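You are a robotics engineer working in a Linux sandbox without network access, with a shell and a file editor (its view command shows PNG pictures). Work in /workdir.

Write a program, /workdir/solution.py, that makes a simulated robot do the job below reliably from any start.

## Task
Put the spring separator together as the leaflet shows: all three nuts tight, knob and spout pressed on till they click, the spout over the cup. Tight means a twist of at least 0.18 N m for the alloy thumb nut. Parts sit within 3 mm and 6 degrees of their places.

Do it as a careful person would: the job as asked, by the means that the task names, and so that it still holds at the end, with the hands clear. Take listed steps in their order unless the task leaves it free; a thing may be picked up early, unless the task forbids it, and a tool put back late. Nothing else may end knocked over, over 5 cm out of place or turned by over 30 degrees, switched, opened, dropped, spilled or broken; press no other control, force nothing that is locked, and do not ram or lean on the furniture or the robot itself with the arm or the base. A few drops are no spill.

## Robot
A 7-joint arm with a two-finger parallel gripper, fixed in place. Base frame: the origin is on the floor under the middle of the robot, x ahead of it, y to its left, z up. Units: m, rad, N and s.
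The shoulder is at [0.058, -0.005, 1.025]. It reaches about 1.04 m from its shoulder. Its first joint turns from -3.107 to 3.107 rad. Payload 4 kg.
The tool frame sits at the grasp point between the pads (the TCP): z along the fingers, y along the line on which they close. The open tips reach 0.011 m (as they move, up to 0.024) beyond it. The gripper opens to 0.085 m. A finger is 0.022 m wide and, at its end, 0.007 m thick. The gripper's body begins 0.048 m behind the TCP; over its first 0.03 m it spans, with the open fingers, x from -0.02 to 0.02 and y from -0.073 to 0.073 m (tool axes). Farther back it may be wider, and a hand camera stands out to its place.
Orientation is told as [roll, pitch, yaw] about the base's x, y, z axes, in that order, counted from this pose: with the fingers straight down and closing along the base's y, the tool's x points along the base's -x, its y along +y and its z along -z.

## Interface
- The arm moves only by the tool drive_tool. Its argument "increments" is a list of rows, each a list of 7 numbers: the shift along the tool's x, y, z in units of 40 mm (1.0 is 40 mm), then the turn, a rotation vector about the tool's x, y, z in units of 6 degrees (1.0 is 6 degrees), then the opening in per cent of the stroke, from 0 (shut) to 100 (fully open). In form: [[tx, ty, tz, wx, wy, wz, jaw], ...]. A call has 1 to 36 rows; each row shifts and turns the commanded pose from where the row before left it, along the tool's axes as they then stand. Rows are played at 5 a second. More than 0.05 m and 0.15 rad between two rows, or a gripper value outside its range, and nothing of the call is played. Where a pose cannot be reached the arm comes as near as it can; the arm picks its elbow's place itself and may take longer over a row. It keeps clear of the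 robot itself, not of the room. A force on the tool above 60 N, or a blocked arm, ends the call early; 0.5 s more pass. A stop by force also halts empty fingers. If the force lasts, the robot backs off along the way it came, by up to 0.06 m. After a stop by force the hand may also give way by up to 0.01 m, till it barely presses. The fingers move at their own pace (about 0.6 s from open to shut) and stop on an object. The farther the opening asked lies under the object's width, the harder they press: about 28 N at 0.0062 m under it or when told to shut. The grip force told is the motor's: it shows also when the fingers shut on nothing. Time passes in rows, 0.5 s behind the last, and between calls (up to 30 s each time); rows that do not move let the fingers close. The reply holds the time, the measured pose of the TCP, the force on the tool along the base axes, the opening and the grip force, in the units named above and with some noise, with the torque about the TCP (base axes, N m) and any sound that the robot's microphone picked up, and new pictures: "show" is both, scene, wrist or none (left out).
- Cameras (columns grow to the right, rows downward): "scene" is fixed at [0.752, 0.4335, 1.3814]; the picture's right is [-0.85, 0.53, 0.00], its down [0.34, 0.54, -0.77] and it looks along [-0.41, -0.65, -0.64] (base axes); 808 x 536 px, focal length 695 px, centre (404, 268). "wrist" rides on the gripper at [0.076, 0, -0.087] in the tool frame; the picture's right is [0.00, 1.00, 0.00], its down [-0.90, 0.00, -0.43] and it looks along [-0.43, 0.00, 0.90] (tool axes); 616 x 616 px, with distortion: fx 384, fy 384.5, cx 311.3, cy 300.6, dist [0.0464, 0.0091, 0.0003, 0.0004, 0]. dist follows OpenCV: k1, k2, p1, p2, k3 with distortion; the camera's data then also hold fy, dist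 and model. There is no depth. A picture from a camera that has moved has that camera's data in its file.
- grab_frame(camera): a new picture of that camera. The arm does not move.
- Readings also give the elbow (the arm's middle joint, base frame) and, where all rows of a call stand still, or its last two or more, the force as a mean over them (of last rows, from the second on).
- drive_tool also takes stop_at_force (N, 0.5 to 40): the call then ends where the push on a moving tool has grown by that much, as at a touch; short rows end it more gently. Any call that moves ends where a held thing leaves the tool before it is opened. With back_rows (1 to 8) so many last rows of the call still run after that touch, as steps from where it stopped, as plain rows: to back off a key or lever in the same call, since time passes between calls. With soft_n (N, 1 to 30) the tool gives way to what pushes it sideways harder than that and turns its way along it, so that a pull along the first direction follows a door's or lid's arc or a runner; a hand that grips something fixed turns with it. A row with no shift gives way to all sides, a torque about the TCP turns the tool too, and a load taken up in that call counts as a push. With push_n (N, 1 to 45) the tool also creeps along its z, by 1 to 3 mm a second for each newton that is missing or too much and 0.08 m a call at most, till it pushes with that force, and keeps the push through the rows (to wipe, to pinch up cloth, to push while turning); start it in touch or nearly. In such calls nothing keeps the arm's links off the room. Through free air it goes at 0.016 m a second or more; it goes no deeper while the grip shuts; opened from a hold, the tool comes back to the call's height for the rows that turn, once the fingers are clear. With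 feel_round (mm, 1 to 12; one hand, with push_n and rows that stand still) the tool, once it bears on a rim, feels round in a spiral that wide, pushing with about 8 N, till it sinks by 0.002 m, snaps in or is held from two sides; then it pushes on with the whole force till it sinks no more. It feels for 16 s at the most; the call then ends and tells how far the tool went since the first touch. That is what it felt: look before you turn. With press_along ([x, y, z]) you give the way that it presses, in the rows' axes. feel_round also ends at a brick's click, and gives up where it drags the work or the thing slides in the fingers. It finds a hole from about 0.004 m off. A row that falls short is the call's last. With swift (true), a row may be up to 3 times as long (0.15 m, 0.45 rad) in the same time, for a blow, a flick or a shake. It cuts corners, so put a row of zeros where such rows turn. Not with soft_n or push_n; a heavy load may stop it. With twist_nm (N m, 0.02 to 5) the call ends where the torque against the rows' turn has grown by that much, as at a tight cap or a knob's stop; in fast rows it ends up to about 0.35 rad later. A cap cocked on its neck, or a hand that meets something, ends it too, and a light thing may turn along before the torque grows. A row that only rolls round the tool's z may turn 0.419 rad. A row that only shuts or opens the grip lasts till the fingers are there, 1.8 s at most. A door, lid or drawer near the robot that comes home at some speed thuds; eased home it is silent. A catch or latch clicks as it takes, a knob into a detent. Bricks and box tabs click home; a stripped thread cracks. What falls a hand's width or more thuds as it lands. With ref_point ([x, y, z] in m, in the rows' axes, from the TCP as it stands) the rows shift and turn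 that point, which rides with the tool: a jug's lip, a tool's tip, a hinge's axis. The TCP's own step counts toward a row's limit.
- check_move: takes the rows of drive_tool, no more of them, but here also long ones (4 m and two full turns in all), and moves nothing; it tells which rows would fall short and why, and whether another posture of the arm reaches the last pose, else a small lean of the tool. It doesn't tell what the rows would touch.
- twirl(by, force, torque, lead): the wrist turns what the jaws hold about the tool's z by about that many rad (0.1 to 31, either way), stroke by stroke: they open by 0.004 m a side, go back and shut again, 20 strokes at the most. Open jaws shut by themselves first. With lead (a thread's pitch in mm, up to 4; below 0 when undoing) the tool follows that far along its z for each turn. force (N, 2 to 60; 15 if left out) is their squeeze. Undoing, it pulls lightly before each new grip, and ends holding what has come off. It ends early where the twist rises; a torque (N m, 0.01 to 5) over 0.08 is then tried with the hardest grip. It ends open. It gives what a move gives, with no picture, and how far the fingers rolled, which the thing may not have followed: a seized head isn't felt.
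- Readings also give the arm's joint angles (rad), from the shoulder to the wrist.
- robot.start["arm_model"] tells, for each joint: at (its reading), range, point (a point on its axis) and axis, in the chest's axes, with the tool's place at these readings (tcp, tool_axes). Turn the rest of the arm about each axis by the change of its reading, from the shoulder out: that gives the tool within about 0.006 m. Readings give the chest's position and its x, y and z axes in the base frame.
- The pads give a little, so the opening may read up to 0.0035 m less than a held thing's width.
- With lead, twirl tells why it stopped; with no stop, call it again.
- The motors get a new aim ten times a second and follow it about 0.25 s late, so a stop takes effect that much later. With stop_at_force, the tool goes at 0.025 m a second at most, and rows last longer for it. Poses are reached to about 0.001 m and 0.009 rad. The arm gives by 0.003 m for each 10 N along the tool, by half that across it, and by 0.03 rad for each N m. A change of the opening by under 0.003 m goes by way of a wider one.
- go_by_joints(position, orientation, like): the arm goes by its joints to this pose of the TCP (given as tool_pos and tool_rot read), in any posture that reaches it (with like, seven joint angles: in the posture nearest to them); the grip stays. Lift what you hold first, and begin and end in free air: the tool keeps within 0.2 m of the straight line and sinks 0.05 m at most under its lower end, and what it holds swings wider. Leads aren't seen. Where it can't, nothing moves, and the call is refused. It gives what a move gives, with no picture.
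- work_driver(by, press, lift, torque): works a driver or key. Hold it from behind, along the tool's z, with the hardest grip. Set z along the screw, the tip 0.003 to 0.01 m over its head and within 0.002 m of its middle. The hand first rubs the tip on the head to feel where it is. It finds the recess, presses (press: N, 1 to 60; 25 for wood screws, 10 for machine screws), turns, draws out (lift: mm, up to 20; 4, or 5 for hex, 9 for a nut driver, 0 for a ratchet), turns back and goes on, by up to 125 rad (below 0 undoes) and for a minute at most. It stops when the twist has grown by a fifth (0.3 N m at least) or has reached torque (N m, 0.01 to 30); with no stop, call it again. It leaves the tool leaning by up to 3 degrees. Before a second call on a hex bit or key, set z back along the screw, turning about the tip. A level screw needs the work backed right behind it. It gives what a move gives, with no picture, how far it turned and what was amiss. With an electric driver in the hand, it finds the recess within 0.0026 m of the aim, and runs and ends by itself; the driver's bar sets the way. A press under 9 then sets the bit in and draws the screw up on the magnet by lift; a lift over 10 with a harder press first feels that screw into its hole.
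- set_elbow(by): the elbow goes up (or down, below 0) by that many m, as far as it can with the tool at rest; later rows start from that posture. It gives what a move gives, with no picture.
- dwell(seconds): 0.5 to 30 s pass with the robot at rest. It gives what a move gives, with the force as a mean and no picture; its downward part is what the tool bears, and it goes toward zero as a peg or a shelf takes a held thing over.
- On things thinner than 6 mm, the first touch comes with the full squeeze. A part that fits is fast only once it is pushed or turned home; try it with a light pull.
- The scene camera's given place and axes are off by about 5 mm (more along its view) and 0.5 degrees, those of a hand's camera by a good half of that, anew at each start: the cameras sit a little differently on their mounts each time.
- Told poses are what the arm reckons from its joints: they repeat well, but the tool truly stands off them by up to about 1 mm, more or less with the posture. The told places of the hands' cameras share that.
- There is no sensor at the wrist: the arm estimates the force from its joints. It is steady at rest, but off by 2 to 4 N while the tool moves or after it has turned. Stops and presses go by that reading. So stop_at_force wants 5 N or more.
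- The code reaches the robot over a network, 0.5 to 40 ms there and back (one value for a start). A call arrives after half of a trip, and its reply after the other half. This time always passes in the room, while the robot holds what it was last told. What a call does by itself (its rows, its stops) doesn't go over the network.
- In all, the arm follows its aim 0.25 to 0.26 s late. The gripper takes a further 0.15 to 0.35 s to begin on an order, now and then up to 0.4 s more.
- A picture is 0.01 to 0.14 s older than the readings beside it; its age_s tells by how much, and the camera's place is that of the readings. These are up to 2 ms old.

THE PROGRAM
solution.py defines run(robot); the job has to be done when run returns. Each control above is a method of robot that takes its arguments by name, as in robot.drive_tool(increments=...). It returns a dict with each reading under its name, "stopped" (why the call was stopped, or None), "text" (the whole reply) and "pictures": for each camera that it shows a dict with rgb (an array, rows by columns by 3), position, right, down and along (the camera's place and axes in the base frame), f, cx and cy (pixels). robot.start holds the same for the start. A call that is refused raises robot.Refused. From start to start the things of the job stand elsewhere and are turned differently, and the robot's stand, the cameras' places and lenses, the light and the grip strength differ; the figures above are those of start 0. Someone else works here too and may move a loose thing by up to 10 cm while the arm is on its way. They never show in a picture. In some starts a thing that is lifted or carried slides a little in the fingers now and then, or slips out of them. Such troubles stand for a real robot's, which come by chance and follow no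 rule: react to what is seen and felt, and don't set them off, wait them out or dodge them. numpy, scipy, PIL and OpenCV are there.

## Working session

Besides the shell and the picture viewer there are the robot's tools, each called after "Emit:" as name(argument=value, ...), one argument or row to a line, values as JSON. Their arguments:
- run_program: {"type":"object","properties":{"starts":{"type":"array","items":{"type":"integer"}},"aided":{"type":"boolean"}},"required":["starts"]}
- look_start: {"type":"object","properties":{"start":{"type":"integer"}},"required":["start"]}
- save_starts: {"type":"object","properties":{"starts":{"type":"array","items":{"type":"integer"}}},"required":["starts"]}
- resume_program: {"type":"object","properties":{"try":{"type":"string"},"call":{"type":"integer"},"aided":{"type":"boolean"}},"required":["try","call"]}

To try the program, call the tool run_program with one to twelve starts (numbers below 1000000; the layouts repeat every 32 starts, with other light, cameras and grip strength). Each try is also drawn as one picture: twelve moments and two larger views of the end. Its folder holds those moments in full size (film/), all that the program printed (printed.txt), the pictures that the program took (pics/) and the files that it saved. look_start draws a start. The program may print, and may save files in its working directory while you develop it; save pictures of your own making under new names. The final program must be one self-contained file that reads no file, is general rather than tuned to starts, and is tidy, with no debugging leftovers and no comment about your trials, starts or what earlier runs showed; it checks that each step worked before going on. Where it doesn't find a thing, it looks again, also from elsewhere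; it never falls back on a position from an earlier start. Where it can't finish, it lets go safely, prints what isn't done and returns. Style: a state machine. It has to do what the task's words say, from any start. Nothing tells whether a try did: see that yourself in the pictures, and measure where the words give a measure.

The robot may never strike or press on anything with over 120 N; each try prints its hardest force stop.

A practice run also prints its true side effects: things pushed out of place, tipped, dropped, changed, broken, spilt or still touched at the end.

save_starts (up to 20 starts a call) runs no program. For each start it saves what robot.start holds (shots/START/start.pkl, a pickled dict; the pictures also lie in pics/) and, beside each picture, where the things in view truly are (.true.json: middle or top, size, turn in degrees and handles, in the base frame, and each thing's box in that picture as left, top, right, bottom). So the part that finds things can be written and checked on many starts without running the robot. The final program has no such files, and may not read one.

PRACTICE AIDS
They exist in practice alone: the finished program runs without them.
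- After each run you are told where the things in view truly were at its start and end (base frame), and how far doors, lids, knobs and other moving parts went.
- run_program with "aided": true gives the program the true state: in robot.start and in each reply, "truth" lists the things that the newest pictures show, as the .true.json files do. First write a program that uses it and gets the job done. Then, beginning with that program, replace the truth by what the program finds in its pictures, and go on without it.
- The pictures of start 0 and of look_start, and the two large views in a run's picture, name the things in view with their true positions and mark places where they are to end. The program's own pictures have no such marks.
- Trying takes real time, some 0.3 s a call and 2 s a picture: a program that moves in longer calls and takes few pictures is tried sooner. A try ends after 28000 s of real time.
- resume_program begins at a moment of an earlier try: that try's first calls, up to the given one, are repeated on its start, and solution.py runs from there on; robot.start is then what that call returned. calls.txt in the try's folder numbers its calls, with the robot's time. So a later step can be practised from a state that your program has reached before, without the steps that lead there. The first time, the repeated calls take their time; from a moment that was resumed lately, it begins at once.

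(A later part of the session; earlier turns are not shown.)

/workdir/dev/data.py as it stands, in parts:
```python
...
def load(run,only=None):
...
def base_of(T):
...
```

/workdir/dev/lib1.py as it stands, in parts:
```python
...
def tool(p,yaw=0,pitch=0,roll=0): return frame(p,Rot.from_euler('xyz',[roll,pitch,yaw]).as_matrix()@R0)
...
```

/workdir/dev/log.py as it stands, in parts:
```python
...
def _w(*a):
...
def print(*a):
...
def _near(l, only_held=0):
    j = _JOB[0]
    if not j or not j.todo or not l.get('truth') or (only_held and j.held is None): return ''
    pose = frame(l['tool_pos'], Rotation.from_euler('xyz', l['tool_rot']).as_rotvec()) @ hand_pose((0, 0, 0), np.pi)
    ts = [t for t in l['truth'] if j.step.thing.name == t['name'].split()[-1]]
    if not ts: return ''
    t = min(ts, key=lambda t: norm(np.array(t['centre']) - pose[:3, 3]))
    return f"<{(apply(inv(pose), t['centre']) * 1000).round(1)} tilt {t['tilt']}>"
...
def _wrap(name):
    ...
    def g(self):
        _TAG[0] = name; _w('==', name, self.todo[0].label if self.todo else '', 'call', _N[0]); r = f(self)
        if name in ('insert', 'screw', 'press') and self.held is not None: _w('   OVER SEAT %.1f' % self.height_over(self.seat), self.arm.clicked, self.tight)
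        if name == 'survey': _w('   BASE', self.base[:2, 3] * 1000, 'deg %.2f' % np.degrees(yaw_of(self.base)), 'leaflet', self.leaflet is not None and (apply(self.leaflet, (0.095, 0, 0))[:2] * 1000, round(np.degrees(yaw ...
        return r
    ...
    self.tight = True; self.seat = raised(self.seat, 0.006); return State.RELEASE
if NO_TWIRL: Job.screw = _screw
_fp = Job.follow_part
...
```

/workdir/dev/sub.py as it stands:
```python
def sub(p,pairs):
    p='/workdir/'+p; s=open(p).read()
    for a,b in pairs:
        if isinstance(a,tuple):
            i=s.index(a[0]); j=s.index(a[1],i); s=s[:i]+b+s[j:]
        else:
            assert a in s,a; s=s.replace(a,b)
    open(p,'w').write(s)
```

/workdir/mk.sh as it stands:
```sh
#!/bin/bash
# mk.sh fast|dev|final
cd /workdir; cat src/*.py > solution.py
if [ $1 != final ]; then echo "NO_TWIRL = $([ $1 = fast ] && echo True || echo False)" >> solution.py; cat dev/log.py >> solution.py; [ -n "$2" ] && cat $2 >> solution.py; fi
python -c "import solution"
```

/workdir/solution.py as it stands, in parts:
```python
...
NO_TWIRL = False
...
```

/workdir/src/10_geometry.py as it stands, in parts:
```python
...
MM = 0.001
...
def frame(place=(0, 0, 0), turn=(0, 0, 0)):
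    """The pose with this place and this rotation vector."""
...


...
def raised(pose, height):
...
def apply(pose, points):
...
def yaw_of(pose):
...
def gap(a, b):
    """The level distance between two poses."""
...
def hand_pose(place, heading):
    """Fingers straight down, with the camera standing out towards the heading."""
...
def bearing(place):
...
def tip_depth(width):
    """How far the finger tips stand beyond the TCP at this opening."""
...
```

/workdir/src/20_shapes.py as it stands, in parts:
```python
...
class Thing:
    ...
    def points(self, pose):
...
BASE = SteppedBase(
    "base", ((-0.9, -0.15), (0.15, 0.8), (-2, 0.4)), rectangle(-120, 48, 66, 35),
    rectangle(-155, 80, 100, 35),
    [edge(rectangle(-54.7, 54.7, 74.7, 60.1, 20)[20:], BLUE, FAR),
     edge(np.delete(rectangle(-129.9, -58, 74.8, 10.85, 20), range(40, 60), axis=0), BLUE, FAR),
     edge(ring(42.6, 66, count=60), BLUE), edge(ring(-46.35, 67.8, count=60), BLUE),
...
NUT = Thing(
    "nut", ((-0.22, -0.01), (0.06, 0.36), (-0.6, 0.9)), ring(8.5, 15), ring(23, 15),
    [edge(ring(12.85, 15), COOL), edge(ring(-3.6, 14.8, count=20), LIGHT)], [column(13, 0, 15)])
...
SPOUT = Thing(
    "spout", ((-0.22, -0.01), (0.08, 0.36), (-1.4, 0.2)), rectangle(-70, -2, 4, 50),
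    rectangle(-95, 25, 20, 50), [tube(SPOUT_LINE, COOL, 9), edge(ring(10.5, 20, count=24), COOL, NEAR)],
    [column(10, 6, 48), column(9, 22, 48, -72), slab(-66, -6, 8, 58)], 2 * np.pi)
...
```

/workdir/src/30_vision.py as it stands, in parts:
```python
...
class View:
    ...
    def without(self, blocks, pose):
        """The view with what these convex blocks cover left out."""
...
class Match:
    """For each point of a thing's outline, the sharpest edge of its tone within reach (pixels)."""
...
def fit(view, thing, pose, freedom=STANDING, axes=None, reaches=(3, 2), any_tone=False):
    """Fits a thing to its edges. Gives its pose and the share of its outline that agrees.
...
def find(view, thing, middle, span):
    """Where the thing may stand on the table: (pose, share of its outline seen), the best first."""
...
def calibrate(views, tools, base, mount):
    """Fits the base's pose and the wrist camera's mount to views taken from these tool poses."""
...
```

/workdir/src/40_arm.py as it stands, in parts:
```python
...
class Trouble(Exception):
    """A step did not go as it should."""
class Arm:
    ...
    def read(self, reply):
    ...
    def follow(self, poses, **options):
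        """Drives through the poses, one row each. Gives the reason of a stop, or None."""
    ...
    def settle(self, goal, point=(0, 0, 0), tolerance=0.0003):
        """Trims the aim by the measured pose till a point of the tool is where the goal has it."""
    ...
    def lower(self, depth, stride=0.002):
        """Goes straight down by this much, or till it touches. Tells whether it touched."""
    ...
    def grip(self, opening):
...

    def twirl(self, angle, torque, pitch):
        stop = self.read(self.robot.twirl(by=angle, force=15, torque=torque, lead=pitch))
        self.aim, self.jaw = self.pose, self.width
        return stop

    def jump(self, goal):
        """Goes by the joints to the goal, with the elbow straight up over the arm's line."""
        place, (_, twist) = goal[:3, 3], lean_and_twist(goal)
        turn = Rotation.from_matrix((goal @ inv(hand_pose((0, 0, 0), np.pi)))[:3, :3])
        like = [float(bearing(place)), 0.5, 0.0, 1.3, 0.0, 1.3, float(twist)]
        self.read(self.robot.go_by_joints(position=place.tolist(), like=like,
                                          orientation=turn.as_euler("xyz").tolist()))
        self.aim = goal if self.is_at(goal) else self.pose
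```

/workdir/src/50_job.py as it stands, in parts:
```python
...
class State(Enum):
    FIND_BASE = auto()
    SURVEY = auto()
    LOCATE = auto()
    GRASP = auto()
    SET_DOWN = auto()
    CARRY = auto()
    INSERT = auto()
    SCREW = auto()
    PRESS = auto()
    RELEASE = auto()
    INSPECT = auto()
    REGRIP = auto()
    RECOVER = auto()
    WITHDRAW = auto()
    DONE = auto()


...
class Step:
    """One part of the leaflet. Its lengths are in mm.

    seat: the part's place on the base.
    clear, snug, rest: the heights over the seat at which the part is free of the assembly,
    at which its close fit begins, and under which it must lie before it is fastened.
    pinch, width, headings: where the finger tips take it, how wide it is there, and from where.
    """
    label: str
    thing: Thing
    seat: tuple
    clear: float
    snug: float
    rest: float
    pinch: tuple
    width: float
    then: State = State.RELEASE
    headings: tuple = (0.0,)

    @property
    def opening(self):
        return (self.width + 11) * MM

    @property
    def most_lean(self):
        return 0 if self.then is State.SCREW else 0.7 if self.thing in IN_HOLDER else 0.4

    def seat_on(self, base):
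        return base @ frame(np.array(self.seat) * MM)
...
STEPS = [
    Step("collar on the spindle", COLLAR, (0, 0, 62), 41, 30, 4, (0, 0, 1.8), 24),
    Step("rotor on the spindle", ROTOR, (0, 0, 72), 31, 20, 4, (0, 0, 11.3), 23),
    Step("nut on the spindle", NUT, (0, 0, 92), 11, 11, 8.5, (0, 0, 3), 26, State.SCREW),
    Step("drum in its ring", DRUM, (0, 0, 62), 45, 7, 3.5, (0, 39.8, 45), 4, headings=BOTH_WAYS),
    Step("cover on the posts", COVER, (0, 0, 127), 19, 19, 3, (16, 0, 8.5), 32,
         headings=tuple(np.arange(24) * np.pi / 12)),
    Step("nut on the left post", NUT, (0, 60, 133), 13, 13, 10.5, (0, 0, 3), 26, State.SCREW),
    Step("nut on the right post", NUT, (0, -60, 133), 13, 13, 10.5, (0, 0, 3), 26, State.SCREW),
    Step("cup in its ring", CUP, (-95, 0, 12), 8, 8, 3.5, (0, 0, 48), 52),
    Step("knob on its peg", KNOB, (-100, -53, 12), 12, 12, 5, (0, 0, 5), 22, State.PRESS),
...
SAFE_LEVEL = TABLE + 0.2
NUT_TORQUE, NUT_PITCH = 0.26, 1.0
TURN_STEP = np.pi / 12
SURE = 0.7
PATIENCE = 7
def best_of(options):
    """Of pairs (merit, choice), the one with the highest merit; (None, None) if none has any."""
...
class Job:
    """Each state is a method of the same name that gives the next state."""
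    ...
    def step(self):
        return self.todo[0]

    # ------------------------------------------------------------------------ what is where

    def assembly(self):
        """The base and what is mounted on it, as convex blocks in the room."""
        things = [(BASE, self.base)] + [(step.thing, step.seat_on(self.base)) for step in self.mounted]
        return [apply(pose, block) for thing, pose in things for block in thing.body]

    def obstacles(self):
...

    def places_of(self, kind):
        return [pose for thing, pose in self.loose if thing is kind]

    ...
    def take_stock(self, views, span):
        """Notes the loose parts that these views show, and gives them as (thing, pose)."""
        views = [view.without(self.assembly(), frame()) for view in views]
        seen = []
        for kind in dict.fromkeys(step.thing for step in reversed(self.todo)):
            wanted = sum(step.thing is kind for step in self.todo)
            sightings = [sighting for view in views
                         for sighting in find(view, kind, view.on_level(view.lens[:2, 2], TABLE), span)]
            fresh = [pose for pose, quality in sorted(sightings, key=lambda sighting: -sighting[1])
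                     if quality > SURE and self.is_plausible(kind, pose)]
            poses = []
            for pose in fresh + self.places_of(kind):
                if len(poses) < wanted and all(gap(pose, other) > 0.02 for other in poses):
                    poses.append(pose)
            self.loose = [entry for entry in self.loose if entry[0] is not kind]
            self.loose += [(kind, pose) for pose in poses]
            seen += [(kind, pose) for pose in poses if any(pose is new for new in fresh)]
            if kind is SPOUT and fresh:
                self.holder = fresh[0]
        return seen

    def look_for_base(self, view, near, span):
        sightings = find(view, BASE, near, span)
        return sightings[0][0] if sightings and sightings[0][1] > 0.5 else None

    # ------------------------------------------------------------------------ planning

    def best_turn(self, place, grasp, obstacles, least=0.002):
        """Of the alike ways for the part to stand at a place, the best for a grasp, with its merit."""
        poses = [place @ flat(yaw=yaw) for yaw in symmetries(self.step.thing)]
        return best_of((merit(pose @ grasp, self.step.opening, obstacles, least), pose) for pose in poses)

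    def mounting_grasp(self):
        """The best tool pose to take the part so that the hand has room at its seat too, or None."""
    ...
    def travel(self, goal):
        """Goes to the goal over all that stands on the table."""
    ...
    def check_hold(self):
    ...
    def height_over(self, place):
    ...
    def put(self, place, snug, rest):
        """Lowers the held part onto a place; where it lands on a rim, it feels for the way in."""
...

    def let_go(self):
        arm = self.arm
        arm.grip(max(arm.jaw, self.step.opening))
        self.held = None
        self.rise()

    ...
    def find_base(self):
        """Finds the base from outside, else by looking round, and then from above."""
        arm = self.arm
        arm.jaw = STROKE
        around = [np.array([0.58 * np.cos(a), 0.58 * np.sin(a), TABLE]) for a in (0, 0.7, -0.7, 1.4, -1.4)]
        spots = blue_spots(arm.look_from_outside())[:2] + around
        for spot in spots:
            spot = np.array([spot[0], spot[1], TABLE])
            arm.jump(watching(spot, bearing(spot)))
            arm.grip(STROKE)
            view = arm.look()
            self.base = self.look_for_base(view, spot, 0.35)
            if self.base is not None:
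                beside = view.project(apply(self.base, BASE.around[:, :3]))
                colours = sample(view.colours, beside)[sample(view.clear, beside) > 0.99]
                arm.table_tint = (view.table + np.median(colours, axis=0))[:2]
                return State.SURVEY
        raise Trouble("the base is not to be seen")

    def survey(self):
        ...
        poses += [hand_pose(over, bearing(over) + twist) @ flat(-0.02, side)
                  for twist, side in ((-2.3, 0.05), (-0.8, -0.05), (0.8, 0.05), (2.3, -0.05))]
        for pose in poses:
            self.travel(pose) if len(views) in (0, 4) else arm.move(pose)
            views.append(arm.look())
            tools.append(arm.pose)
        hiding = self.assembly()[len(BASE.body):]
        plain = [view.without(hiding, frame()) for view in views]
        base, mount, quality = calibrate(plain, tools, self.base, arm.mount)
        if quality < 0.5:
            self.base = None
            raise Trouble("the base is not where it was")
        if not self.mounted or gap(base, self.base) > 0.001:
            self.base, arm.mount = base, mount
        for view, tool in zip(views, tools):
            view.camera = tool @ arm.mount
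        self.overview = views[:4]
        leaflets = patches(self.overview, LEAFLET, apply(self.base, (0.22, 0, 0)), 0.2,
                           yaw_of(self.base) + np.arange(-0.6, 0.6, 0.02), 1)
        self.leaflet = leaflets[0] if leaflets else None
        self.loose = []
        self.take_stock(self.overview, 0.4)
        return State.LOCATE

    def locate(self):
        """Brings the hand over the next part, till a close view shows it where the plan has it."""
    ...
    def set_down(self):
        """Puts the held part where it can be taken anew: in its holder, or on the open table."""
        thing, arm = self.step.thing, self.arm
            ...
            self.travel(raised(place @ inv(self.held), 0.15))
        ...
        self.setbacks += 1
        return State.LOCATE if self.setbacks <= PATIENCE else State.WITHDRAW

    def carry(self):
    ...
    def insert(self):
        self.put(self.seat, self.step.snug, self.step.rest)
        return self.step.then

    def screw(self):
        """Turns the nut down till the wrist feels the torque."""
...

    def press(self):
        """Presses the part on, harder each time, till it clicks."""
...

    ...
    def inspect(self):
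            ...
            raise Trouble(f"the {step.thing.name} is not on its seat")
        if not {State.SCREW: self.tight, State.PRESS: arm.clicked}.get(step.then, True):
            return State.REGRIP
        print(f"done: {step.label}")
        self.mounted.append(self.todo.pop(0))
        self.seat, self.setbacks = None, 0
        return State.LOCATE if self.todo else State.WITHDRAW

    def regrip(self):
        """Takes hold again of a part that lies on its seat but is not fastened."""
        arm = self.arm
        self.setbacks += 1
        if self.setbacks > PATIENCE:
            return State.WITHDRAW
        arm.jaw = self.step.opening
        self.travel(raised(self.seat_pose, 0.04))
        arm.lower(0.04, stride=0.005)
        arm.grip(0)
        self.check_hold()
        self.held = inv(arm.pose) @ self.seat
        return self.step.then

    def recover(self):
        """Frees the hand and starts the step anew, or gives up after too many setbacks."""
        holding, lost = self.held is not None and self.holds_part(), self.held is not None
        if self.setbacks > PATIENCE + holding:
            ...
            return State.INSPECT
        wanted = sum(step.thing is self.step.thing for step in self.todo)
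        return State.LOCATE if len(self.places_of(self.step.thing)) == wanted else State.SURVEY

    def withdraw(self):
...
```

View /workdir/dev/a.png

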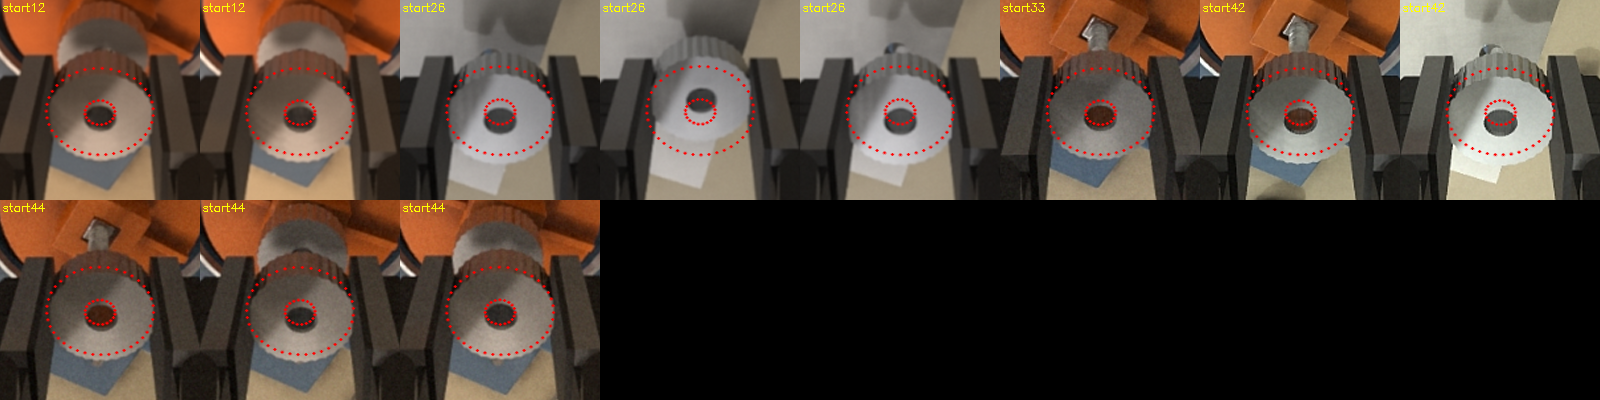

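```bash
cd /workdir && cat > dev/t13.py <<'E'
exec(open('/workdir/dev/data.py').read())
from collections import defaultdict
np.set_printoptions(precision=2)
R=defaultdict(list)
for r in sorted(glob.glob('/workdir/runs/012_*')+glob.glob('/workdir/runs/013_start3*')):
    L=pickle.load(open(r+'/views.pkl','rb')); B=base_of([dict(t,name='base') for l in L[:9] for t in l['truth'] if 'base' in t['name']])
    if abs(yaw_of(B))<0.1: B[:2,3]=np.round(B[:2,3]/0.005)*0.005
    for v in load(r,lambda i,l:l['tag']=='carry' and (r[-11:-8]!='013' or l['step']<6)):
        l=v.log; st=STEPS[l['step']]; tool=v.tool; P=tool@l['held']
        j=Job.__new__(Job); j.base=l['base']; j.mounted=STEPS[:l['step']]
        w=v.without(st.thing.body,P).without(j.assembly()[len(BASE.body):],frame())
        b,q=fit(w,BASE,l['base'],np.array([1,1,0,0,0,5])*0.0005,reaches=(4,2))
        n=Match(w,BASE,b,2).visible
        t=min((t for t in v.truth if st.thing.name==t['name'].split()[-1]),key=lambda t:norm(t['centre']-tool[:3,3]))
        mid=apply(P,(-0.036,0,0)) if st.thing is SPOUT else P[:3,3]
        e=(t['centre']-st.seat_on(B)[:3,3]-(mid-st.seat_on(l['base'])[:3,3]))[:2]*1000
        c=(st.seat_on(b)-st.seat_on(l['base']))[:2,3]*1000
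        R[st.label].append([*e,*c,q,n])
for k,a in R.items():
    a=np.array(a); rms=lambda x:np.sqrt((x**2).sum(1).mean())
    print('%-24s e %.2f max %.1f | c %.2f | e+c %.2f max %.1f | e+c/2 %.2f | q min %.2f n min %d'%(k,rms(a[:,:2]),norm(a[:,:2],axis=1).max(),rms(a[:,2:4]),rms(a[:,:2]+a[:,2:4]),norm(a[:,:2]+a[:,2:4],axis=1).max(),rms(a[:,:2]+a[:,2:4]/2),a[:,4].min(),a[:,5].min()))
E
python dev/t13.py
```

```text
collar on the spindle    e 0.55 max 1.0 | c 0.44 | e+c 0.65 max 1.6 | e+c/2 0.56 | q min 0.74 n min 147
rotor on the spindle     e 0.66 max 1.3 | c 0.39 | e+c 0.61 max 1.0 | e+c/2 0.61 | q min 0.66 n min 181
nut on the spindle       e 0.61 max 1.1 | c 0.35 | e+c 0.53 max 1.0 | e+c/2 0.54 | q min 0.78 n min 140
drum in its ring         e 0.95 max 2.9 | c 0.36 | e+c 1.01 max 3.0 | e+c/2 0.96 | q min 0.72 n min 80
cover on the posts       e 0.62 max 1.1 | c 0.36 | e+c 0.69 max 1.2 | e+c/2 0.63 | q min 0.94 n min 42
nut on the left post     e 0.62 max 1.3 | c 0.46 | e+c 0.63 max 1.3 | e+c/2 0.58 | q min 0.33 n min 10
nut on the right post    e 0.65 max 1.2 | c 0.45 | e+c 0.69 max 1.1 | e+c/2 0.63 | q min 0.50 n min 15
cup in its ring          e 0.89 max 1.4 | c 0.49 | e+c 0.97 max 1.5 | e+c/2 0.90 | q min 0.90 n min 37
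knob on its peg          e 0.82 max 1.5 | c 0.79 | e+c 0.95 max 1.9 | e+c/2 0.79 | q min 0.07 n min 16
spout in the cover       e 1.13 max 2.6 | c 0.32 | e+c 1.09 max 2.6 | e+c/2 1.10 | q min 0.77 n min 23
funnel in the cover      e 0.71 max 1.0 | c 0.23 | e+c 0.69 max 1.1 | e+c/2 0.69 | q min 0.70 n min 21
```

```bash
cd /workdir && python - <<'E'
exec(open('dev/sub.py').read())
sub('src/50_job.py',[
('    SCREW = auto()\n','    RUN_DOWN = auto()\n    TIGHTEN = auto()\n'),
('''    pinch, width, headings: where the finger tips take it, how wide it is there, and from where.
''','''    pinch, width, headings: where the finger tips take it, how wide it is there, and from where.
    then: the state that fastens it. fetched: False where an earlier step has put it in place.
'''),
('''    headings: tuple = (0.0,)

''','''    headings: tuple = (0.0,)
    fetched: bool = True

'''),
('return 0 if self.then is State.SCREW else','return 0 if self.thing is NUT else'),
('11, 11, 8.5, (0, 0, 3), 26, State.SCREW)','11, 11, 9, (0, 0, 3), 26, State.TIGHTEN)'),
('''    Step("nut on the left post", NUT, (0, 60, 133), 13, 13, 10.5, (0, 0, 3), 26, State.SCREW),
    Step("nut on the right post", NUT, (0, -60, 133), 13, 13, 10.5, (0, 0, 3), 26, State.SCREW),
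''','''    # One post nut tightened alone would tip the cover, so the first waits for the second.
    Step("nut on the left post", NUT, (0, 60, 133), 13, 13, 10, (0, 0, 3), 26, State.RUN_DOWN),
    Step("nut on the right post", NUT, (0, -60, 133), 13, 13, 10, (0, 0, 3), 26, State.TIGHTEN),
    Step("left post nut tight", NUT, (0, 60, 133), 13, 13, 10, (0, 0, 3), 26, State.TIGHTEN,
         fetched=False),
'''),
('NUT_TORQUE, NUT_PITCH = 0.26, 1.0\n','NUT_TORQUE, NUT_PITCH = 0.26, 1.0\nFREE_THREAD = 34.0\n'),
('''    def places_of(self, kind):''','''    def wanted(self, kind):
        return sum(step.thing is kind and step.fetched for step in self.todo)

    def places_of(self, kind):'''),
('''        for kind in dict.fromkeys(step.thing for step in reversed(self.todo)):
            wanted = sum(step.thing is kind for step in self.todo)
''','''        for kind in dict.fromkeys(step.thing for step in reversed(self.todo) if step.fetched):
'''),
('if len(poses) < wanted and','if len(poses) < self.wanted(kind) and'),
('''        if not self.mounted or gap(base, self.base) > 0.001:
            self.base, arm.mount = base, mount
''','''        if not self.mounted or norm(BASE.points(base) - BASE.points(self.base), axis=1).mean() > 0.0007:
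            if self.seat is not None:
                self.seat, self.seat_pose = (base @ inv(self.base) @ pose for pose in (self.seat, self.seat_pose))
            self.base, arm.mount = base, mount
'''),
('''        base, mount, quality = calibrate(plain, tools, self.base, arm.mount)
        if quality < 0.5:
            self.base = None
''','''        rough = self.look_for_base(plain[:4], self.base[:3, 3], 0.12) if self.overview else None
        base, mount, quality = calibrate(plain, tools, self.base if rough is None else rough, arm.mount)
        if quality < 0.5:
            self.base = self.base if self.overview else None
'''),
(('    def look_for_base(','    # ------------------------------------------------------------------------ planning'),'''    def look_for_base(self, views, near, span):
        return best_of((quality, pose) for view in views for pose, quality in find(view, BASE, near, span)
                       if quality > 0.5)[1]

'''),
('self.look_for_base(view, spot, 0.35)','self.look_for_base([view], spot, 0.35)'),
('''        self.take_stock(self.overview, 0.4)
        return State.LOCATE
''','''        self.take_stock(self.overview, 0.4)
        missing = len(self.places_of(self.step.thing)) < self.wanted(self.step.thing)
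        return State.INSPECT if missing and self.seat is not None else self.first_state()
'''),
('''        return self.todo[0]

''','''        return self.todo[0]

    def first_state(self):
        """The state with which the step at hand begins."""
        if not self.todo:
            return State.WITHDRAW
        return State.LOCATE if self.step.fetched else State.REGRIP

'''),
('''    def let_go(self):''','''    def turn_nut(self, angle):
        """Turns the nut by about this angle or till it is tight, with the finger tips kept
        centred on it and clear of what lies under it."""
        arm, turned_by = self.arm, 0.0
        tips = raised(self.seat, 0.007 + tip_depth(self.step.width * MM))[:3, 3]
        for _ in range(8):
            if arm.jaw:
                centred = hand_pose(tips, yaw_of(arm.pose))
                arm.follow([centred] * 2)
            stop, rolled = arm.twirl(min(angle - turned_by, 12.5 if arm.jaw else 6.3), NUT_TORQUE, NUT_PITCH)
            turned_by += rolled
            self.tight = "rose to the torque" in (stop or "")
            if stop or turned_by > angle - 1:
                return

    def let_go(self):'''),
(('    def screw(self):','    def press(self):'),'''    def run_down(self):
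        """Turns the nut down till it is just short of bearing."""
        self.turn_nut(FREE_THREAD)
        return State.RELEASE

    def tighten(self):
        """Turns the nut till the wrist feels the torque."""
        self.turn_nut(2 * FREE_THREAD)
        return State.RELEASE

'''),
('{State.SCREW: self.tight,','{State.TIGHTEN: self.tight,'),
('''        self.seat, self.setbacks = None, 0
        return State.LOCATE if self.todo else State.WITHDRAW
''','''        shifted = step.thing is NUT and gap(pose, self.seat) > 0.0012
        self.seat, self.tight, self.setbacks = None, False, 0
        return State.SURVEY if shifted else self.first_state()
'''),
('''.get(step.then, True):
            return State.REGRIP
''','''.get(step.then, True):
            self.setbacks += 1
            return State.REGRIP if self.setbacks <= PATIENCE else State.WITHDRAW
'''),
(('    def regrip(self):','    def recover(self):'),'''    def regrip(self):
        """Takes hold of a part that is on its seat but not yet fastened."""
        step, arm = self.step, self.arm
        self.seat = self.part = step.seat_on(self.base)
        self.seat_pose = self.mounting_grasp()
        if self.seat_pose is None:
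            self.seat = None
            raise Trouble(f"the hand cannot get at the {step.thing.name}")
        arm.jaw = step.opening
        self.travel(raised(self.seat_pose, 0.04))
        arm.lower(0.036, stride=0.005)
        arm.settle(raised(self.seat_pose, 0.004), tolerance=0.0005)
        arm.grip(0)
        self.check_hold()
        return step.then

'''),
('''        wanted = sum(step.thing is self.step.thing for step in self.todo)
        return State.LOCATE if len(self.places_of(self.step.thing)) == wanted else State.SURVEY
''','''        known = len(self.places_of(self.step.thing))
        return State.LOCATE if 0 < known == self.wanted(self.step.thing) else State.SURVEY
'''),
('''        self.put(self.seat, self.step.snug, self.step.rest)
''','''        self.put(self.seat, self.step.snug, self.step.rest)
        self.held = None
'''),
('''        return State.LOCATE if self.setbacks <= PATIENCE else State.WITHDRAW
''','''        if self.setbacks > PATIENCE:
            return State.WITHDRAW
        return State.LOCATE if self.seat is None else State.SURVEY
'''),
])
sub('src/40_arm.py',[(('    def twirl(','    def jump('),'''    def twirl(self, angle, torque, pitch):
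        """Gives the reason of a stop or None, and how far the fingers rolled. They end open."""
        reply = self.robot.twirl(by=angle, force=15, torque=torque, lead=pitch)
        stop = self.read(reply)
        self.aim, self.jaw = self.pose, self.width
        return stop, abs(reply.get("fingers rolled", angle))

''')])
sub('dev/log.py',[("if NO_TWIRL: Job.screw = _screw","if NO_TWIRL: Job.tighten = Job.run_down = _screw"),
("if name in ('insert', 'screw', 'press') and self.held is not None: _w('   OVER SEAT %.1f' % self.height_over(self.seat), self.arm.clicked, self.tight)",
 "if name == 'insert': _w('   OVER SEAT %.1f' % (((self.arm.pose @ held)[2, 3] - self.seat[2, 3]) * 1000), self.arm.clicked)"),
("_TAG[0] = name; _w(","held = self.held; _TAG[0] = name; _w("),
("(only_held and j.held is None)","(only_held and j.held is None and _TAG[0] not in ('tighten', 'run_down', 'press'))"),
("2700","3600")])
E
./mk.sh dev; sed -n '/def turn_nut/,/def let_go/p' src/50_job.py
```

```text
    def turn_nut(self, angle):
        """Turns the nut by about this angle or till it is tight, with the finger tips kept
        centred on it and clear of what lies under it."""
        arm, turned_by = self.arm, 0.0
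        tips = raised(self.seat, 0.007 + tip_depth(self.step.width * MM))[:3, 3]
        for _ in range(8):
            if arm.jaw:
                centred = hand_pose(tips, yaw_of(arm.pose))
                arm.follow([centred] * 2)
            stop, rolled = arm.twirl(min(angle - turned_by, 12.5 if arm.jaw else 6.3), NUT_TORQUE, NUT_PITCH)
            turned_by += rolled
            self.tight = "rose to the torque" in (stop or "")
            if stop or turned_by > angle - 1:
                return

    def let_go(self):
```

```bash
cd /workdir && python - <<'E'
exec(open('dev/sub.py').read())
sub('src/50_job.py',[
(('    def turn_nut(','    def let_go('),'''    def turn_nut(self, angle):
        """Turns the nut by this angle or till it stops, and gives the reason of a stop.
        Between spells the finger tips are centred anew, clear of what lies under the nut."""
        arm, spell = self.arm, 6.3
        middle = raised(self.seat, 0.007 + tip_depth(self.step.width * MM))[:3, 3]
        for _ in range(8):
            stop, rolled = arm.twirl(min(angle, spell), NUT_TORQUE, NUT_PITCH)
            off_end = -np.clip(arm.joints[6], -0.8, 0.8)
            arm.follow([hand_pose(middle, yaw_of(arm.pose) + turn) for turn in np.linspace(0, off_end, 8)])
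            angle, spell = angle - rolled, 12.5
            if stop or angle < 1:
                break
        return stop

'''),
('''        self.turn_nut(FREE_THREAD)
''','''        stop = self.turn_nut(FREE_THREAD)
        self.fastened = not stop or TORQUE_REACHED in stop
'''),
('''        self.turn_nut(2 * FREE_THREAD)
''','''        self.fastened = TORQUE_REACHED in (self.turn_nut(2 * FREE_THREAD) or "")
'''),
('FREE_THREAD = 34.0\n','FREE_THREAD = 34.0\nTORQUE_REACHED = "rose to the torque"\n'),
('''        if not {State.TIGHTEN: self.tight, State.PRESS: arm.clicked}.get(step.then, True):''','''        if not {State.RELEASE: True, State.PRESS: arm.clicked}.get(step.then, self.fastened):'''),
('self.tight','self.fastened')])
sub('dev/log.py',[('self.tight','self.fastened')])
E
./mk.sh dev
```

```text
(no output)
```

Emit:
run_program(
  starts=[30,12,13,26,34,44,50,61],
  aided=true,
)

```text
start 30: the program ran to its end; ended at 984 s after 328 calls; force stops 0; side effects: none; picture: runs/014_start30/film.png
truly, at the start (base frame, m): brass collar middle [0.546, 0.291, 0.735], turned 84.0 degrees; orange rotor middle [0.48, 0.371, 0.74], turned -158.0 degrees; clear drum middle [0.685, 0.292, 0.762], turned -13.0 degrees; white drum cover middle [0.605, -0.042, 0.742], turned -17.0 degrees; yellow inlet funnel middle [0.792, 0.047, 0.761], turned 110.0 degrees; red catch cup middle [0.821, 0.253, 0.761], turned -14.0 degrees; alloy thumb nut middle [0.541, -0.178, 0.737], turned -23.0 degrees; alloy thumb nut middle [0.474, 0.068, 0.737], turned 166.0 degrees; alloy thumb nut middle [0.481, 0.172, 0.737], turned 131.0 degrees; grey outlet spout middle [0.829, -0.058, 0.765], turned 20.0 degrees; black speed knob middle [0.662, -0.17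, 0.739], turned 102.0 degrees
truly, at the end (base frame, m): orange rotor middle [0.685, 0.141, 0.812], turned -90.0 degrees; clear drum middle [0.685, 0.139, 0.824], turned 1.0 degrees; white drum cover middle [0.685, 0.14, 0.869], turned -90.0 degrees; yellow inlet funnel middle [0.702, 0.139, 0.89], turned 124.0 degrees; red catch cup middle [0.591, 0.14, 0.773], turned 1.0 degrees; alloy thumb nut middle [0.685, 0.08, 0.87], turned -68.0 degrees; alloy thumb nut middle [0.685, 0.2, 0.87], turned 172.0 degrees; alloy thumb nut middle [0.685, 0.14, 0.83], turned 145.0 degrees; grey outlet spout middle [0.626, 0.14, 0.88], turned -90.0 degrees; black speed knob middle [0.585, 0.087, 0.752], turned 177.0 degrees; blue separator base middle [0.648, 0.14, 0.803], turned -90.0 degrees; funnel and spout holder middle [0.815, -0.019, 0.739], turned -71.0 degrees; spring separator leaflet middle [0.988, 0.086, 0.863], turned -90.0 degrees
The separator is put together.

start 12: the program ran to its end; ended at 485 s after 245 calls; force stops 0; side effects: none; picture: runs/014_start12/film.png
truly, at the start (base frame, m): brass collar middle [0.561, 0.351, 0.735], turned -46.0 degrees; orange rotor middle [0.464, 0.444, 0.74], turned -110.0 degrees; clear drum middle [0.679, 0.442, 0.762], turned 52.0 degrees; white drum cover middle [0.466, 0.052, 0.742], turned -87.0 degrees; yellow inlet funnel middle [0.726, 0.194, 0.761], turned 88.0 degrees; red catch cup middle [0.685, 0.319, 0.761], turned 95.0 degrees; alloy thumb nut middle [0.408, 0.292, 0.737], turned 114.0 degrees; alloy thumb nut middle [0.379, 0.227, 0.737], turned 9.0 degrees; alloy thumb nut middle [0.682, 0.257, 0.737], turned -110.0 degrees; grey outlet spout middle [0.721, 0.083,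 0.765], turned -2.0 degrees; black speed knob middle [0.593, -0.034, 0.739], turned 152.0 degrees
truly, at the end (base frame, m): orange rotor middle [0.585, 0.24, 0.812], turned -90.0 degrees; clear drum middle [0.679, 0.442, 0.762], turned 52.0 degrees; white drum cover middle [0.466, 0.052, 0.742], turned -87.0 degrees; yellow inlet funnel middle [0.726, 0.194, 0.761], turned 88.0 degrees; red catch cup middle [0.685, 0.319, 0.761], turned 95.0 degrees; alloy thumb nut middle [0.461, 0.266, 0.749], turned -4.0 degrees; alloy thumb nut middle [0.379, 0.227, 0.737], turned 9.0 degrees; alloy thumb nut middle [0.682, 0.257, 0.737], turned -110.0 degrees; grey outlet spout middle [0.721, 0.083, 0.765], turned -2.0 degrees; black speed knob middle [0.593, -0.034, 0.739], turned 152.0 degrees; blue separator base middle [0.547, 0.24, 0.803], turned -90.0 degrees; funnel and spout holder middle [0.723, 0.124, 0.739], turned -92.0 degrees; spring separator leaflet middle [0.884, 0.169, 0.863], turned -86.0 degrees
carry: the nut is not in the fingers
inspect: the nut is not on its seat
inspect: the nut is not on its seat
inspect: the nut is not on its seat
inspect: the nut is not on its seat
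inspect: the nut is not on its seat
inspect: the nut is not on its seat
inspect: the nut is not on its seat
Not done: nut on the spindle, drum in its ring, cover on the posts, nut on the left post, nut on the right post, left post nut tight, cup in its ring, knob on its peg, spout in the cover, funnel in the cover

start 13: the program ran to its end; ended at 1027 s after 365 calls; force stops 0; side effects: none; picture: runs/014_start13/film.png
truly, at the start (base frame, m): brass collar middle [0.46, 0.005, 0.735], turned -153.0 degrees; orange rotor middle [0.386, 0.308, 0.74], turned -111.0 degrees; clear drum middle [0.7, 0.42, 0.762], turned -132.0 degrees; white drum cover middle [0.5, -0.135, 0.742], turned -49.0 degrees; yellow inlet funnel middle [0.715, 0.192, 0.761], turned 84.0 degrees; red catch cup middle [0.408, 0.445, 0.761], turned -91.0 degrees; alloy thumb nut middle [0.565, 0.397, 0.737], turned -40.0 degrees; alloy thumb nut middle [0.533, 0.109, 0.737], turned -31.0 degrees; alloy thumb nut middle [0.601, 0.086, 0.737], turned -121.0 degrees; grey outlet spout middle [0.704, 0.081, 0.765], turned -6.0 degrees; black speed knob middle [0.461, 0.121, 0.739], turned -34.0 degrees; red barrel tray middle [0.665, -0.455, 0.735], turned -90.0 degrees
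truly, at the end (base frame, m): orange rotor middle [0.586, 0.24, 0.812], turned -90.0 degrees; clear drum middle [0.585, 0.239, 0.824], turned -163.0 degrees; white drum cover middle [0.586, 0.24, 0.869], turned -90.0 degrees; yellow inlet funnel middle [0.601, 0.24, 0.89], turned 100.0 degrees; red catch cup middle [0.489, 0.24, 0.773], turned -121.0 degrees; alloy thumb nut middle [0.585, 0.18, 0.87], turned -133.0 degrees; alloy thumb nut middle [0.585, 0.3, 0.87], turned -19.0 degrees; alloy thumb nut middle [0.585, 0.24, 0.83], turned -104.0 degrees; grey outlet spout middle [0.527, 0.24, 0.879], turned -90.0 degrees; black speed knob middle [0.485, 0.187, 0.752], turned 12.0 degrees; blue separator base middle [0.547, 0.24, 0.803], turned -90.0 degrees; funnel and spout holder middle [0.708, 0.122, 0.739], turned -96.0 degrees; spring separator leaflet middle [0.885, 0.218, 0.863], turned -93.0 degrees
grasp: the nut is not between the fingers
locate: the nut is not where it was
The separator is put together.

start 26: the program ran to its end; ended at 1294 s after 492 calls; force stops 0; side effects: none; picture: runs/014_start26/film.png
truly, at the start (base frame, m): brass collar middle [0.302, -0.15, 0.735], turned -118.0 degrees; orange rotor middle [0.568, -0.001, 0.74], turned 150.0 degrees; clear drum middle [0.66, -0.074, 0.762], turned -32.0 degrees; white drum cover middle [0.319, -0.272, 0.742], turned 61.0 degrees; yellow inlet funnel middle [0.585, -0.326, 0.761], turned 51.0 degrees; red catch cup middle [0.761, -0.139, 0.761], turned -2.0 degrees; alloy thumb nut middle [0.254, -0.41, 0.737], turned -50.0 degrees; alloy thumb nut middle [0.443, 0.031, 0.737], turned -109.0 degrees; alloy thumb nut middle [0.458, -0.275, 0.737], turned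 -75.0 degrees; grey outlet spout middle [0.515, -0.412, 0.765], turned -39.0 degrees; black speed knob middle [0.342, -0.485, 0.739], turned 92.0 degrees; blue separator base middle [0.521, -0.182, 0.803], turned -135.0 degrees; funnel and spout holder middle [0.541, -0.381, 0.739], turned -129.0 degrees; spring separator leaflet middle [0.758, -0.406, 0.863], turned -136.0 degrees
truly, at the end (base frame, m): orange rotor middle [0.548, -0.208, 0.812], turned -136.0 degrees; clear drum middle [0.548, -0.209, 0.824], turned -18.0 degrees; white drum cover middle [0.548, -0.209, 0.869], turned -135.0 degrees; yellow inlet funnel middle [0.559, -0.221, 0.89], turned 50.0 degrees; red catch cup middle [0.481, -0.142, 0.773], turned -17.0 degrees; alloy thumb nut middle [0.59, -0.166, 0.87], turned -10.0 degrees; alloy thumb nut middle [0.548, -0.209, 0.83], turned -123.0 degrees; alloy thumb nut middle [0.506, -0.251, 0.87], turned 7.0 degrees; grey outlet spout middle [0.506, -0.168, 0.88], turned -135.0 degrees; black speed knob middle [0.44, -0.176, 0.752], turned 169.0 degrees; blue separator base middle [0.521, -0.182, 0.803], turned -135.0 degrees; funnel and spout holder middle [0.541, -0.381, 0.739], turned -129.0 degrees; spring separator leaflet middle [0.758, -0.406, 0.863], turned -136.0 degrees
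insert: the drum does not go into its place
grasp: the drum is not between the fingers
carry: the nut is not in the fingers
inspect: the nut is not on its seat
The separator is put together.

start 34: the program ran to its end; ended at 913 s after 389 calls; force stops 0; side effects: none; picture: runs/014_start34/film.png
truly, at the start (base frame, m): brass collar middle [0.662, 0.385, 0.735], turned 74.0 degrees; orange rotor middle [0.459, 0.343, 0.74], turned 168.0 degrees; clear drum middle [0.558, 0.384, 0.762], turned -1.0 degrees; white drum cover middle [0.648, -0.15, 0.742], turned 166.0 degrees; yellow inlet funnel middle [0.789, 0.047, 0.761], turned 93.0 degrees; red catch cup middle [0.776, 0.324, 0.761], turned -174.0 degrees; alloy thumb nut middle [0.49, 0.056, 0.737], turned -140.0 degrees; alloy thumb nut middle [0.614, 0.053, 0.737], turned -96.0 degrees; alloy thumb nut middle [0.636, 0.304, 0.737], turned 14.0 degrees; grey outlet spout middle [0.795, -0.064, 0.765], turned 3.0 degrees; black speed knob middle [0.463, -0.005, 0.739], turned -16.0 degrees
truly, at the end (base frame, m): orange rotor middle [0.684, 0.191, 0.812], turned -180.0 degrees; clear drum middle [0.686, 0.191, 0.824], turned -5.0 degrees; white drum cover middle [0.685, 0.19, 0.869], turned -90.0 degrees; yellow inlet funnel middle [0.789, 0.047, 0.761], turned 93.0 degrees; red catch cup middle [0.776, 0.324, 0.761], turned -174.0 degrees; alloy thumb nut middle [0.685, 0.25, 0.871], turned 95.0 degrees; alloy thumb nut middle [0.494, -0.054, 0.737], turned -6.0 degrees; grey outlet spout middle [0.795, -0.064, 0.765], turned 3.0 degrees; black speed knob middle [0.463, -0.005, 0.739], turned -16.0 degrees; blue separator base middle [0.647, 0.19, 0.803], turned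 -90.0 degrees; funnel and spout holder middle [0.792, -0.023, 0.739], turned -87.0 degrees
grasp: the collar is not between the fingers
carry: the cover is not in the fingers
inspect: the cover is not on its seat
carry: the nut is not in the fingers
inspect: the nut is not on its seat
locate: the nut is not where it was
grasp: the nut is not between the fingers
grasp: the nut is not between the fingers
grasp: the nut is not between the fingers
grasp: the nut is not between the fingers
grasp: the nut is not between the fingers
grasp: the nut is not between the fingers
grasp: the nut is not between the fingers
Not done: nut on the right post, left post nut tight, cup in its ring, knob on its peg, spout in the cover, funnel in the cover

start 44: the program ran to its end; ended at 821 s after 320 calls; force stops 0; side effects: none; picture: runs/014_start44/film.png
truly, at the start (base frame, m): brass collar middle [0.561, 0.351, 0.735], turned -46.0 degrees; orange rotor middle [0.464, 0.444, 0.74], turned -110.0 degrees; clear drum middle [0.679, 0.442, 0.762], turned 52.0 degrees; white drum cover middle [0.466, 0.052, 0.742], turned -87.0 degrees; yellow inlet funnel middle [0.726, 0.194, 0.761], turned 88.0 degrees; red catch cup middle [0.685, 0.319, 0.761], turned 95.0 degrees; alloy thumb nut middle [0.408, 0.292, 0.737], turned 114.0 degrees; alloy thumb nut middle [0.379, 0.227, 0.737], turned 9.0 degrees; alloy thumb nut middle [0.682, 0.257, 0.737], turned -110.0 degrees; grey outlet spout middle [0.721, 0.083, 0.765], turned -2.0 degrees; black speed knob middle [0.593, -0.034, 0.739], turned 152.0 degrees; blue separator base middle [0.547, 0.24, 0.803], turned -90.0 degrees
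truly, at the end (base frame, m): orange rotor middle [0.585, 0.24, 0.812], turned -90.0 degrees; clear drum middle [0.585, 0.24, 0.824], turned 35.0 degrees; white drum cover middle [0.585, 0.24, 0.869], turned -90.0 degrees; yellow inlet funnel middle [0.726, 0.194, 0.761], turned 88.0 degrees; red catch cup middle [0.685, 0.319, 0.761], turned 95.0 degrees; alloy thumb nut middle [0.585, 0.24, 0.83], turned 72.0 degrees; alloy thumb nut middle [0.585, 0.3, 0.871], turned -137.0 degrees; alloy thumb nut middle [0.682, 0.257, 0.737], turned -110.0 degrees; grey outlet spout middle [0.721, 0.083, 0.765], turned -2.0 degrees; black speed knob middle [0.593, -0.034, 0.739], turned 152.0 degrees; blue separator base middle [0.547, 0.24, 0.803], turned -90.0 degrees; spring separator leaflet middle [0.884, 0.169, 0.863], turned -86.0 degrees; funnel and spout holder middle [0.723, 0.124, 0.739], turned -92.0 degrees
grasp: the nut is not between the fingers
grasp: the nut is not between the fingers
grasp: the nut is not between the fingers
grasp: the nut is not between the fingers
grasp: the nut is not between the fingers
grasp: the nut is not between the fingers
grasp: the nut is not between the fingers
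grasp: the nut is not between the fingers
grasp: the nut is not between the fingers
Not done: nut on the right post, left post nut tight, cup in its ring, knob on its peg, spout in the cover, funnel in the cover

start 50: the program ran to its end; ended at 1223 s after 360 calls; force stops 0; side effects: none; picture: runs/014_start50/film.png
truly, at the start (base frame, m): brass collar middle [0.452, 0.104, 0.735], turned -74.0 degrees; orange rotor middle [0.389, 0.412, 0.74], turned -42.0 degrees; clear drum middle [0.485, 0.507, 0.762], turned 140.0 degrees; white drum cover middle [0.675, 0.125, 0.742], turned 133.0 degrees; yellow inlet funnel middle [0.743, 0.232, 0.761], turned 168.0 degrees; red catch cup middle [0.361, 0.293, 0.761], turned 101.0 degrees; alloy thumb nut middle [0.8, 0.081, 0.737], turned 106.0 degrees; alloy thumb nut middle [0.528, 0.047, 0.737], turned 8.0 degrees; alloy thumb nut middle [0.611, 0.418, 0.737], turned 67.0 degrees; grey outlet spout middle [0.852, 0.209, 0.765], turned 78.0 degrees; black speed knob middle [0.5, 0.132, 0.739], turned 134.0 degrees
truly, at the end (base frame, m): clear drum middle [0.598, 0.3, 0.824], turned 94.0 degrees; white drum cover middle [0.598, 0.301, 0.869], turned -45.0 degrees; yellow inlet funnel middle [0.609, 0.312, 0.89], turned -177.0 degrees; red catch cup middle [0.531, 0.234, 0.773], turned 86.0 degrees; alloy thumb nut middle [0.64, 0.258, 0.87], turned 75.0 degrees; alloy thumb nut middle [0.555, 0.343, 0.87], turned 18.0 degrees; alloy thumb nut middle [0.598, 0.3, 0.83], turned 36.0 degrees; grey outlet spout middle [0.556, 0.259, 0.879], turned -45.0 degrees; black speed knob middle [0.564, 0.192, 0.752], turned 44.0 degrees; blue separator base middle [0.571, 0.274, 0.803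], turned -45.0 degrees; spring separator leaflet middle [0.821, 0.52, 0.863], turned -37.0 degrees; funnel and spout holder middle [0.812, 0.217, 0.739], turned -12.0 degrees
The separator is put together.

start 61: the program ran to its end; ended at 456 s after 218 calls; force stops 0; side effects: none; picture: runs/014_start61/film.png
truly, at the start (base frame, m): brass collar middle [0.467, 0.499, 0.735], turned 84.0 degrees; orange rotor middle [0.195, 0.355, 0.74], turned 179.0 degrees; clear drum middle [0.291, 0.525, 0.762], turned -128.0 degrees; white drum cover middle [0.284, 0.225, 0.742], turned -28.0 degrees; yellow inlet funnel middle [0.636, 0.36, 0.761], turned 134.0 degrees; red catch cup middle [0.345, 0.445, 0.761], turned -134.0 degrees; alloy thumb nut middle [0.506, 0.157, 0.737], turned 179.0 degrees; alloy thumb nut middle [0.384, 0.131, 0.737], turned -165.0 degrees; alloy thumb nut middle [0.489, 0.232, 0.737], turned -67.0 degrees; grey outlet spout middle [0.713, 0.28, 0.765], turned 44.0 degrees; black speed knob middle [0.56, 0.052, 0.739], turned 175.0 degrees; blue separator base middle [0.43, 0.345, 0.803], turned -45.0 degrees; funnel and spout holder middle [0.685, 0.31, 0.739], turned -46.0 degrees
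truly, at the end (base frame, m): brass collar middle [0.457, 0.371, 0.797], turned 53.0 degrees; orange rotor middle [0.459, 0.376, 0.835], turned 45.0 degrees; clear drum middle [0.291, 0.525, 0.762], turned -128.0 degrees; white drum cover middle [0.284, 0.225, 0.742], turned -28.0 degrees; yellow inlet funnel middle [0.636, 0.36, 0.761], turned 134.0 degrees; red catch cup middle [0.345, 0.445, 0.761], turned -134.0 degrees; alloy thumb nut middle [0.506, 0.157, 0.737], turned 179.0 degrees; alloy thumb nut middle [0.384, 0.131, 0.737], turned -165.0 degrees; alloy thumb nut middle [0.489, 0.232, 0.737], turned -67.0 degrees; grey outlet spout middle [0.713, 0.28, 0.765], turned 44.0 degrees; black speed knob middle [0.56, 0.052, 0.739], turned 175.0 degrees; blue separator base middle [0.43, 0.345, 0.803], turned -45.0 degrees; spring separator leaflet middle [0.606, 0.594, 0.863], turned -46.0 degrees; funnel and spout holder middle [0.685, 0.31, 0.739], turned -46.0 degrees
carry: the rotor is not in the fingers
inspect: the rotor is not on its seat
inspect: the rotor is not on its seat
inspect: the rotor is not on its seat
inspect: the rotor is not on its seat
inspect: the rotor is not on its seat
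inspect: the rotor is not on its seat
inspect: the rotor is not on its seat
Not done: rotor on the spindle, nut on the spindle, drum in its ring, cover on the posts, nut on the left post, nut on the right post, left post nut tight, cup in its ring, knob on its peg, spout in the cover, funnel in the cover
```

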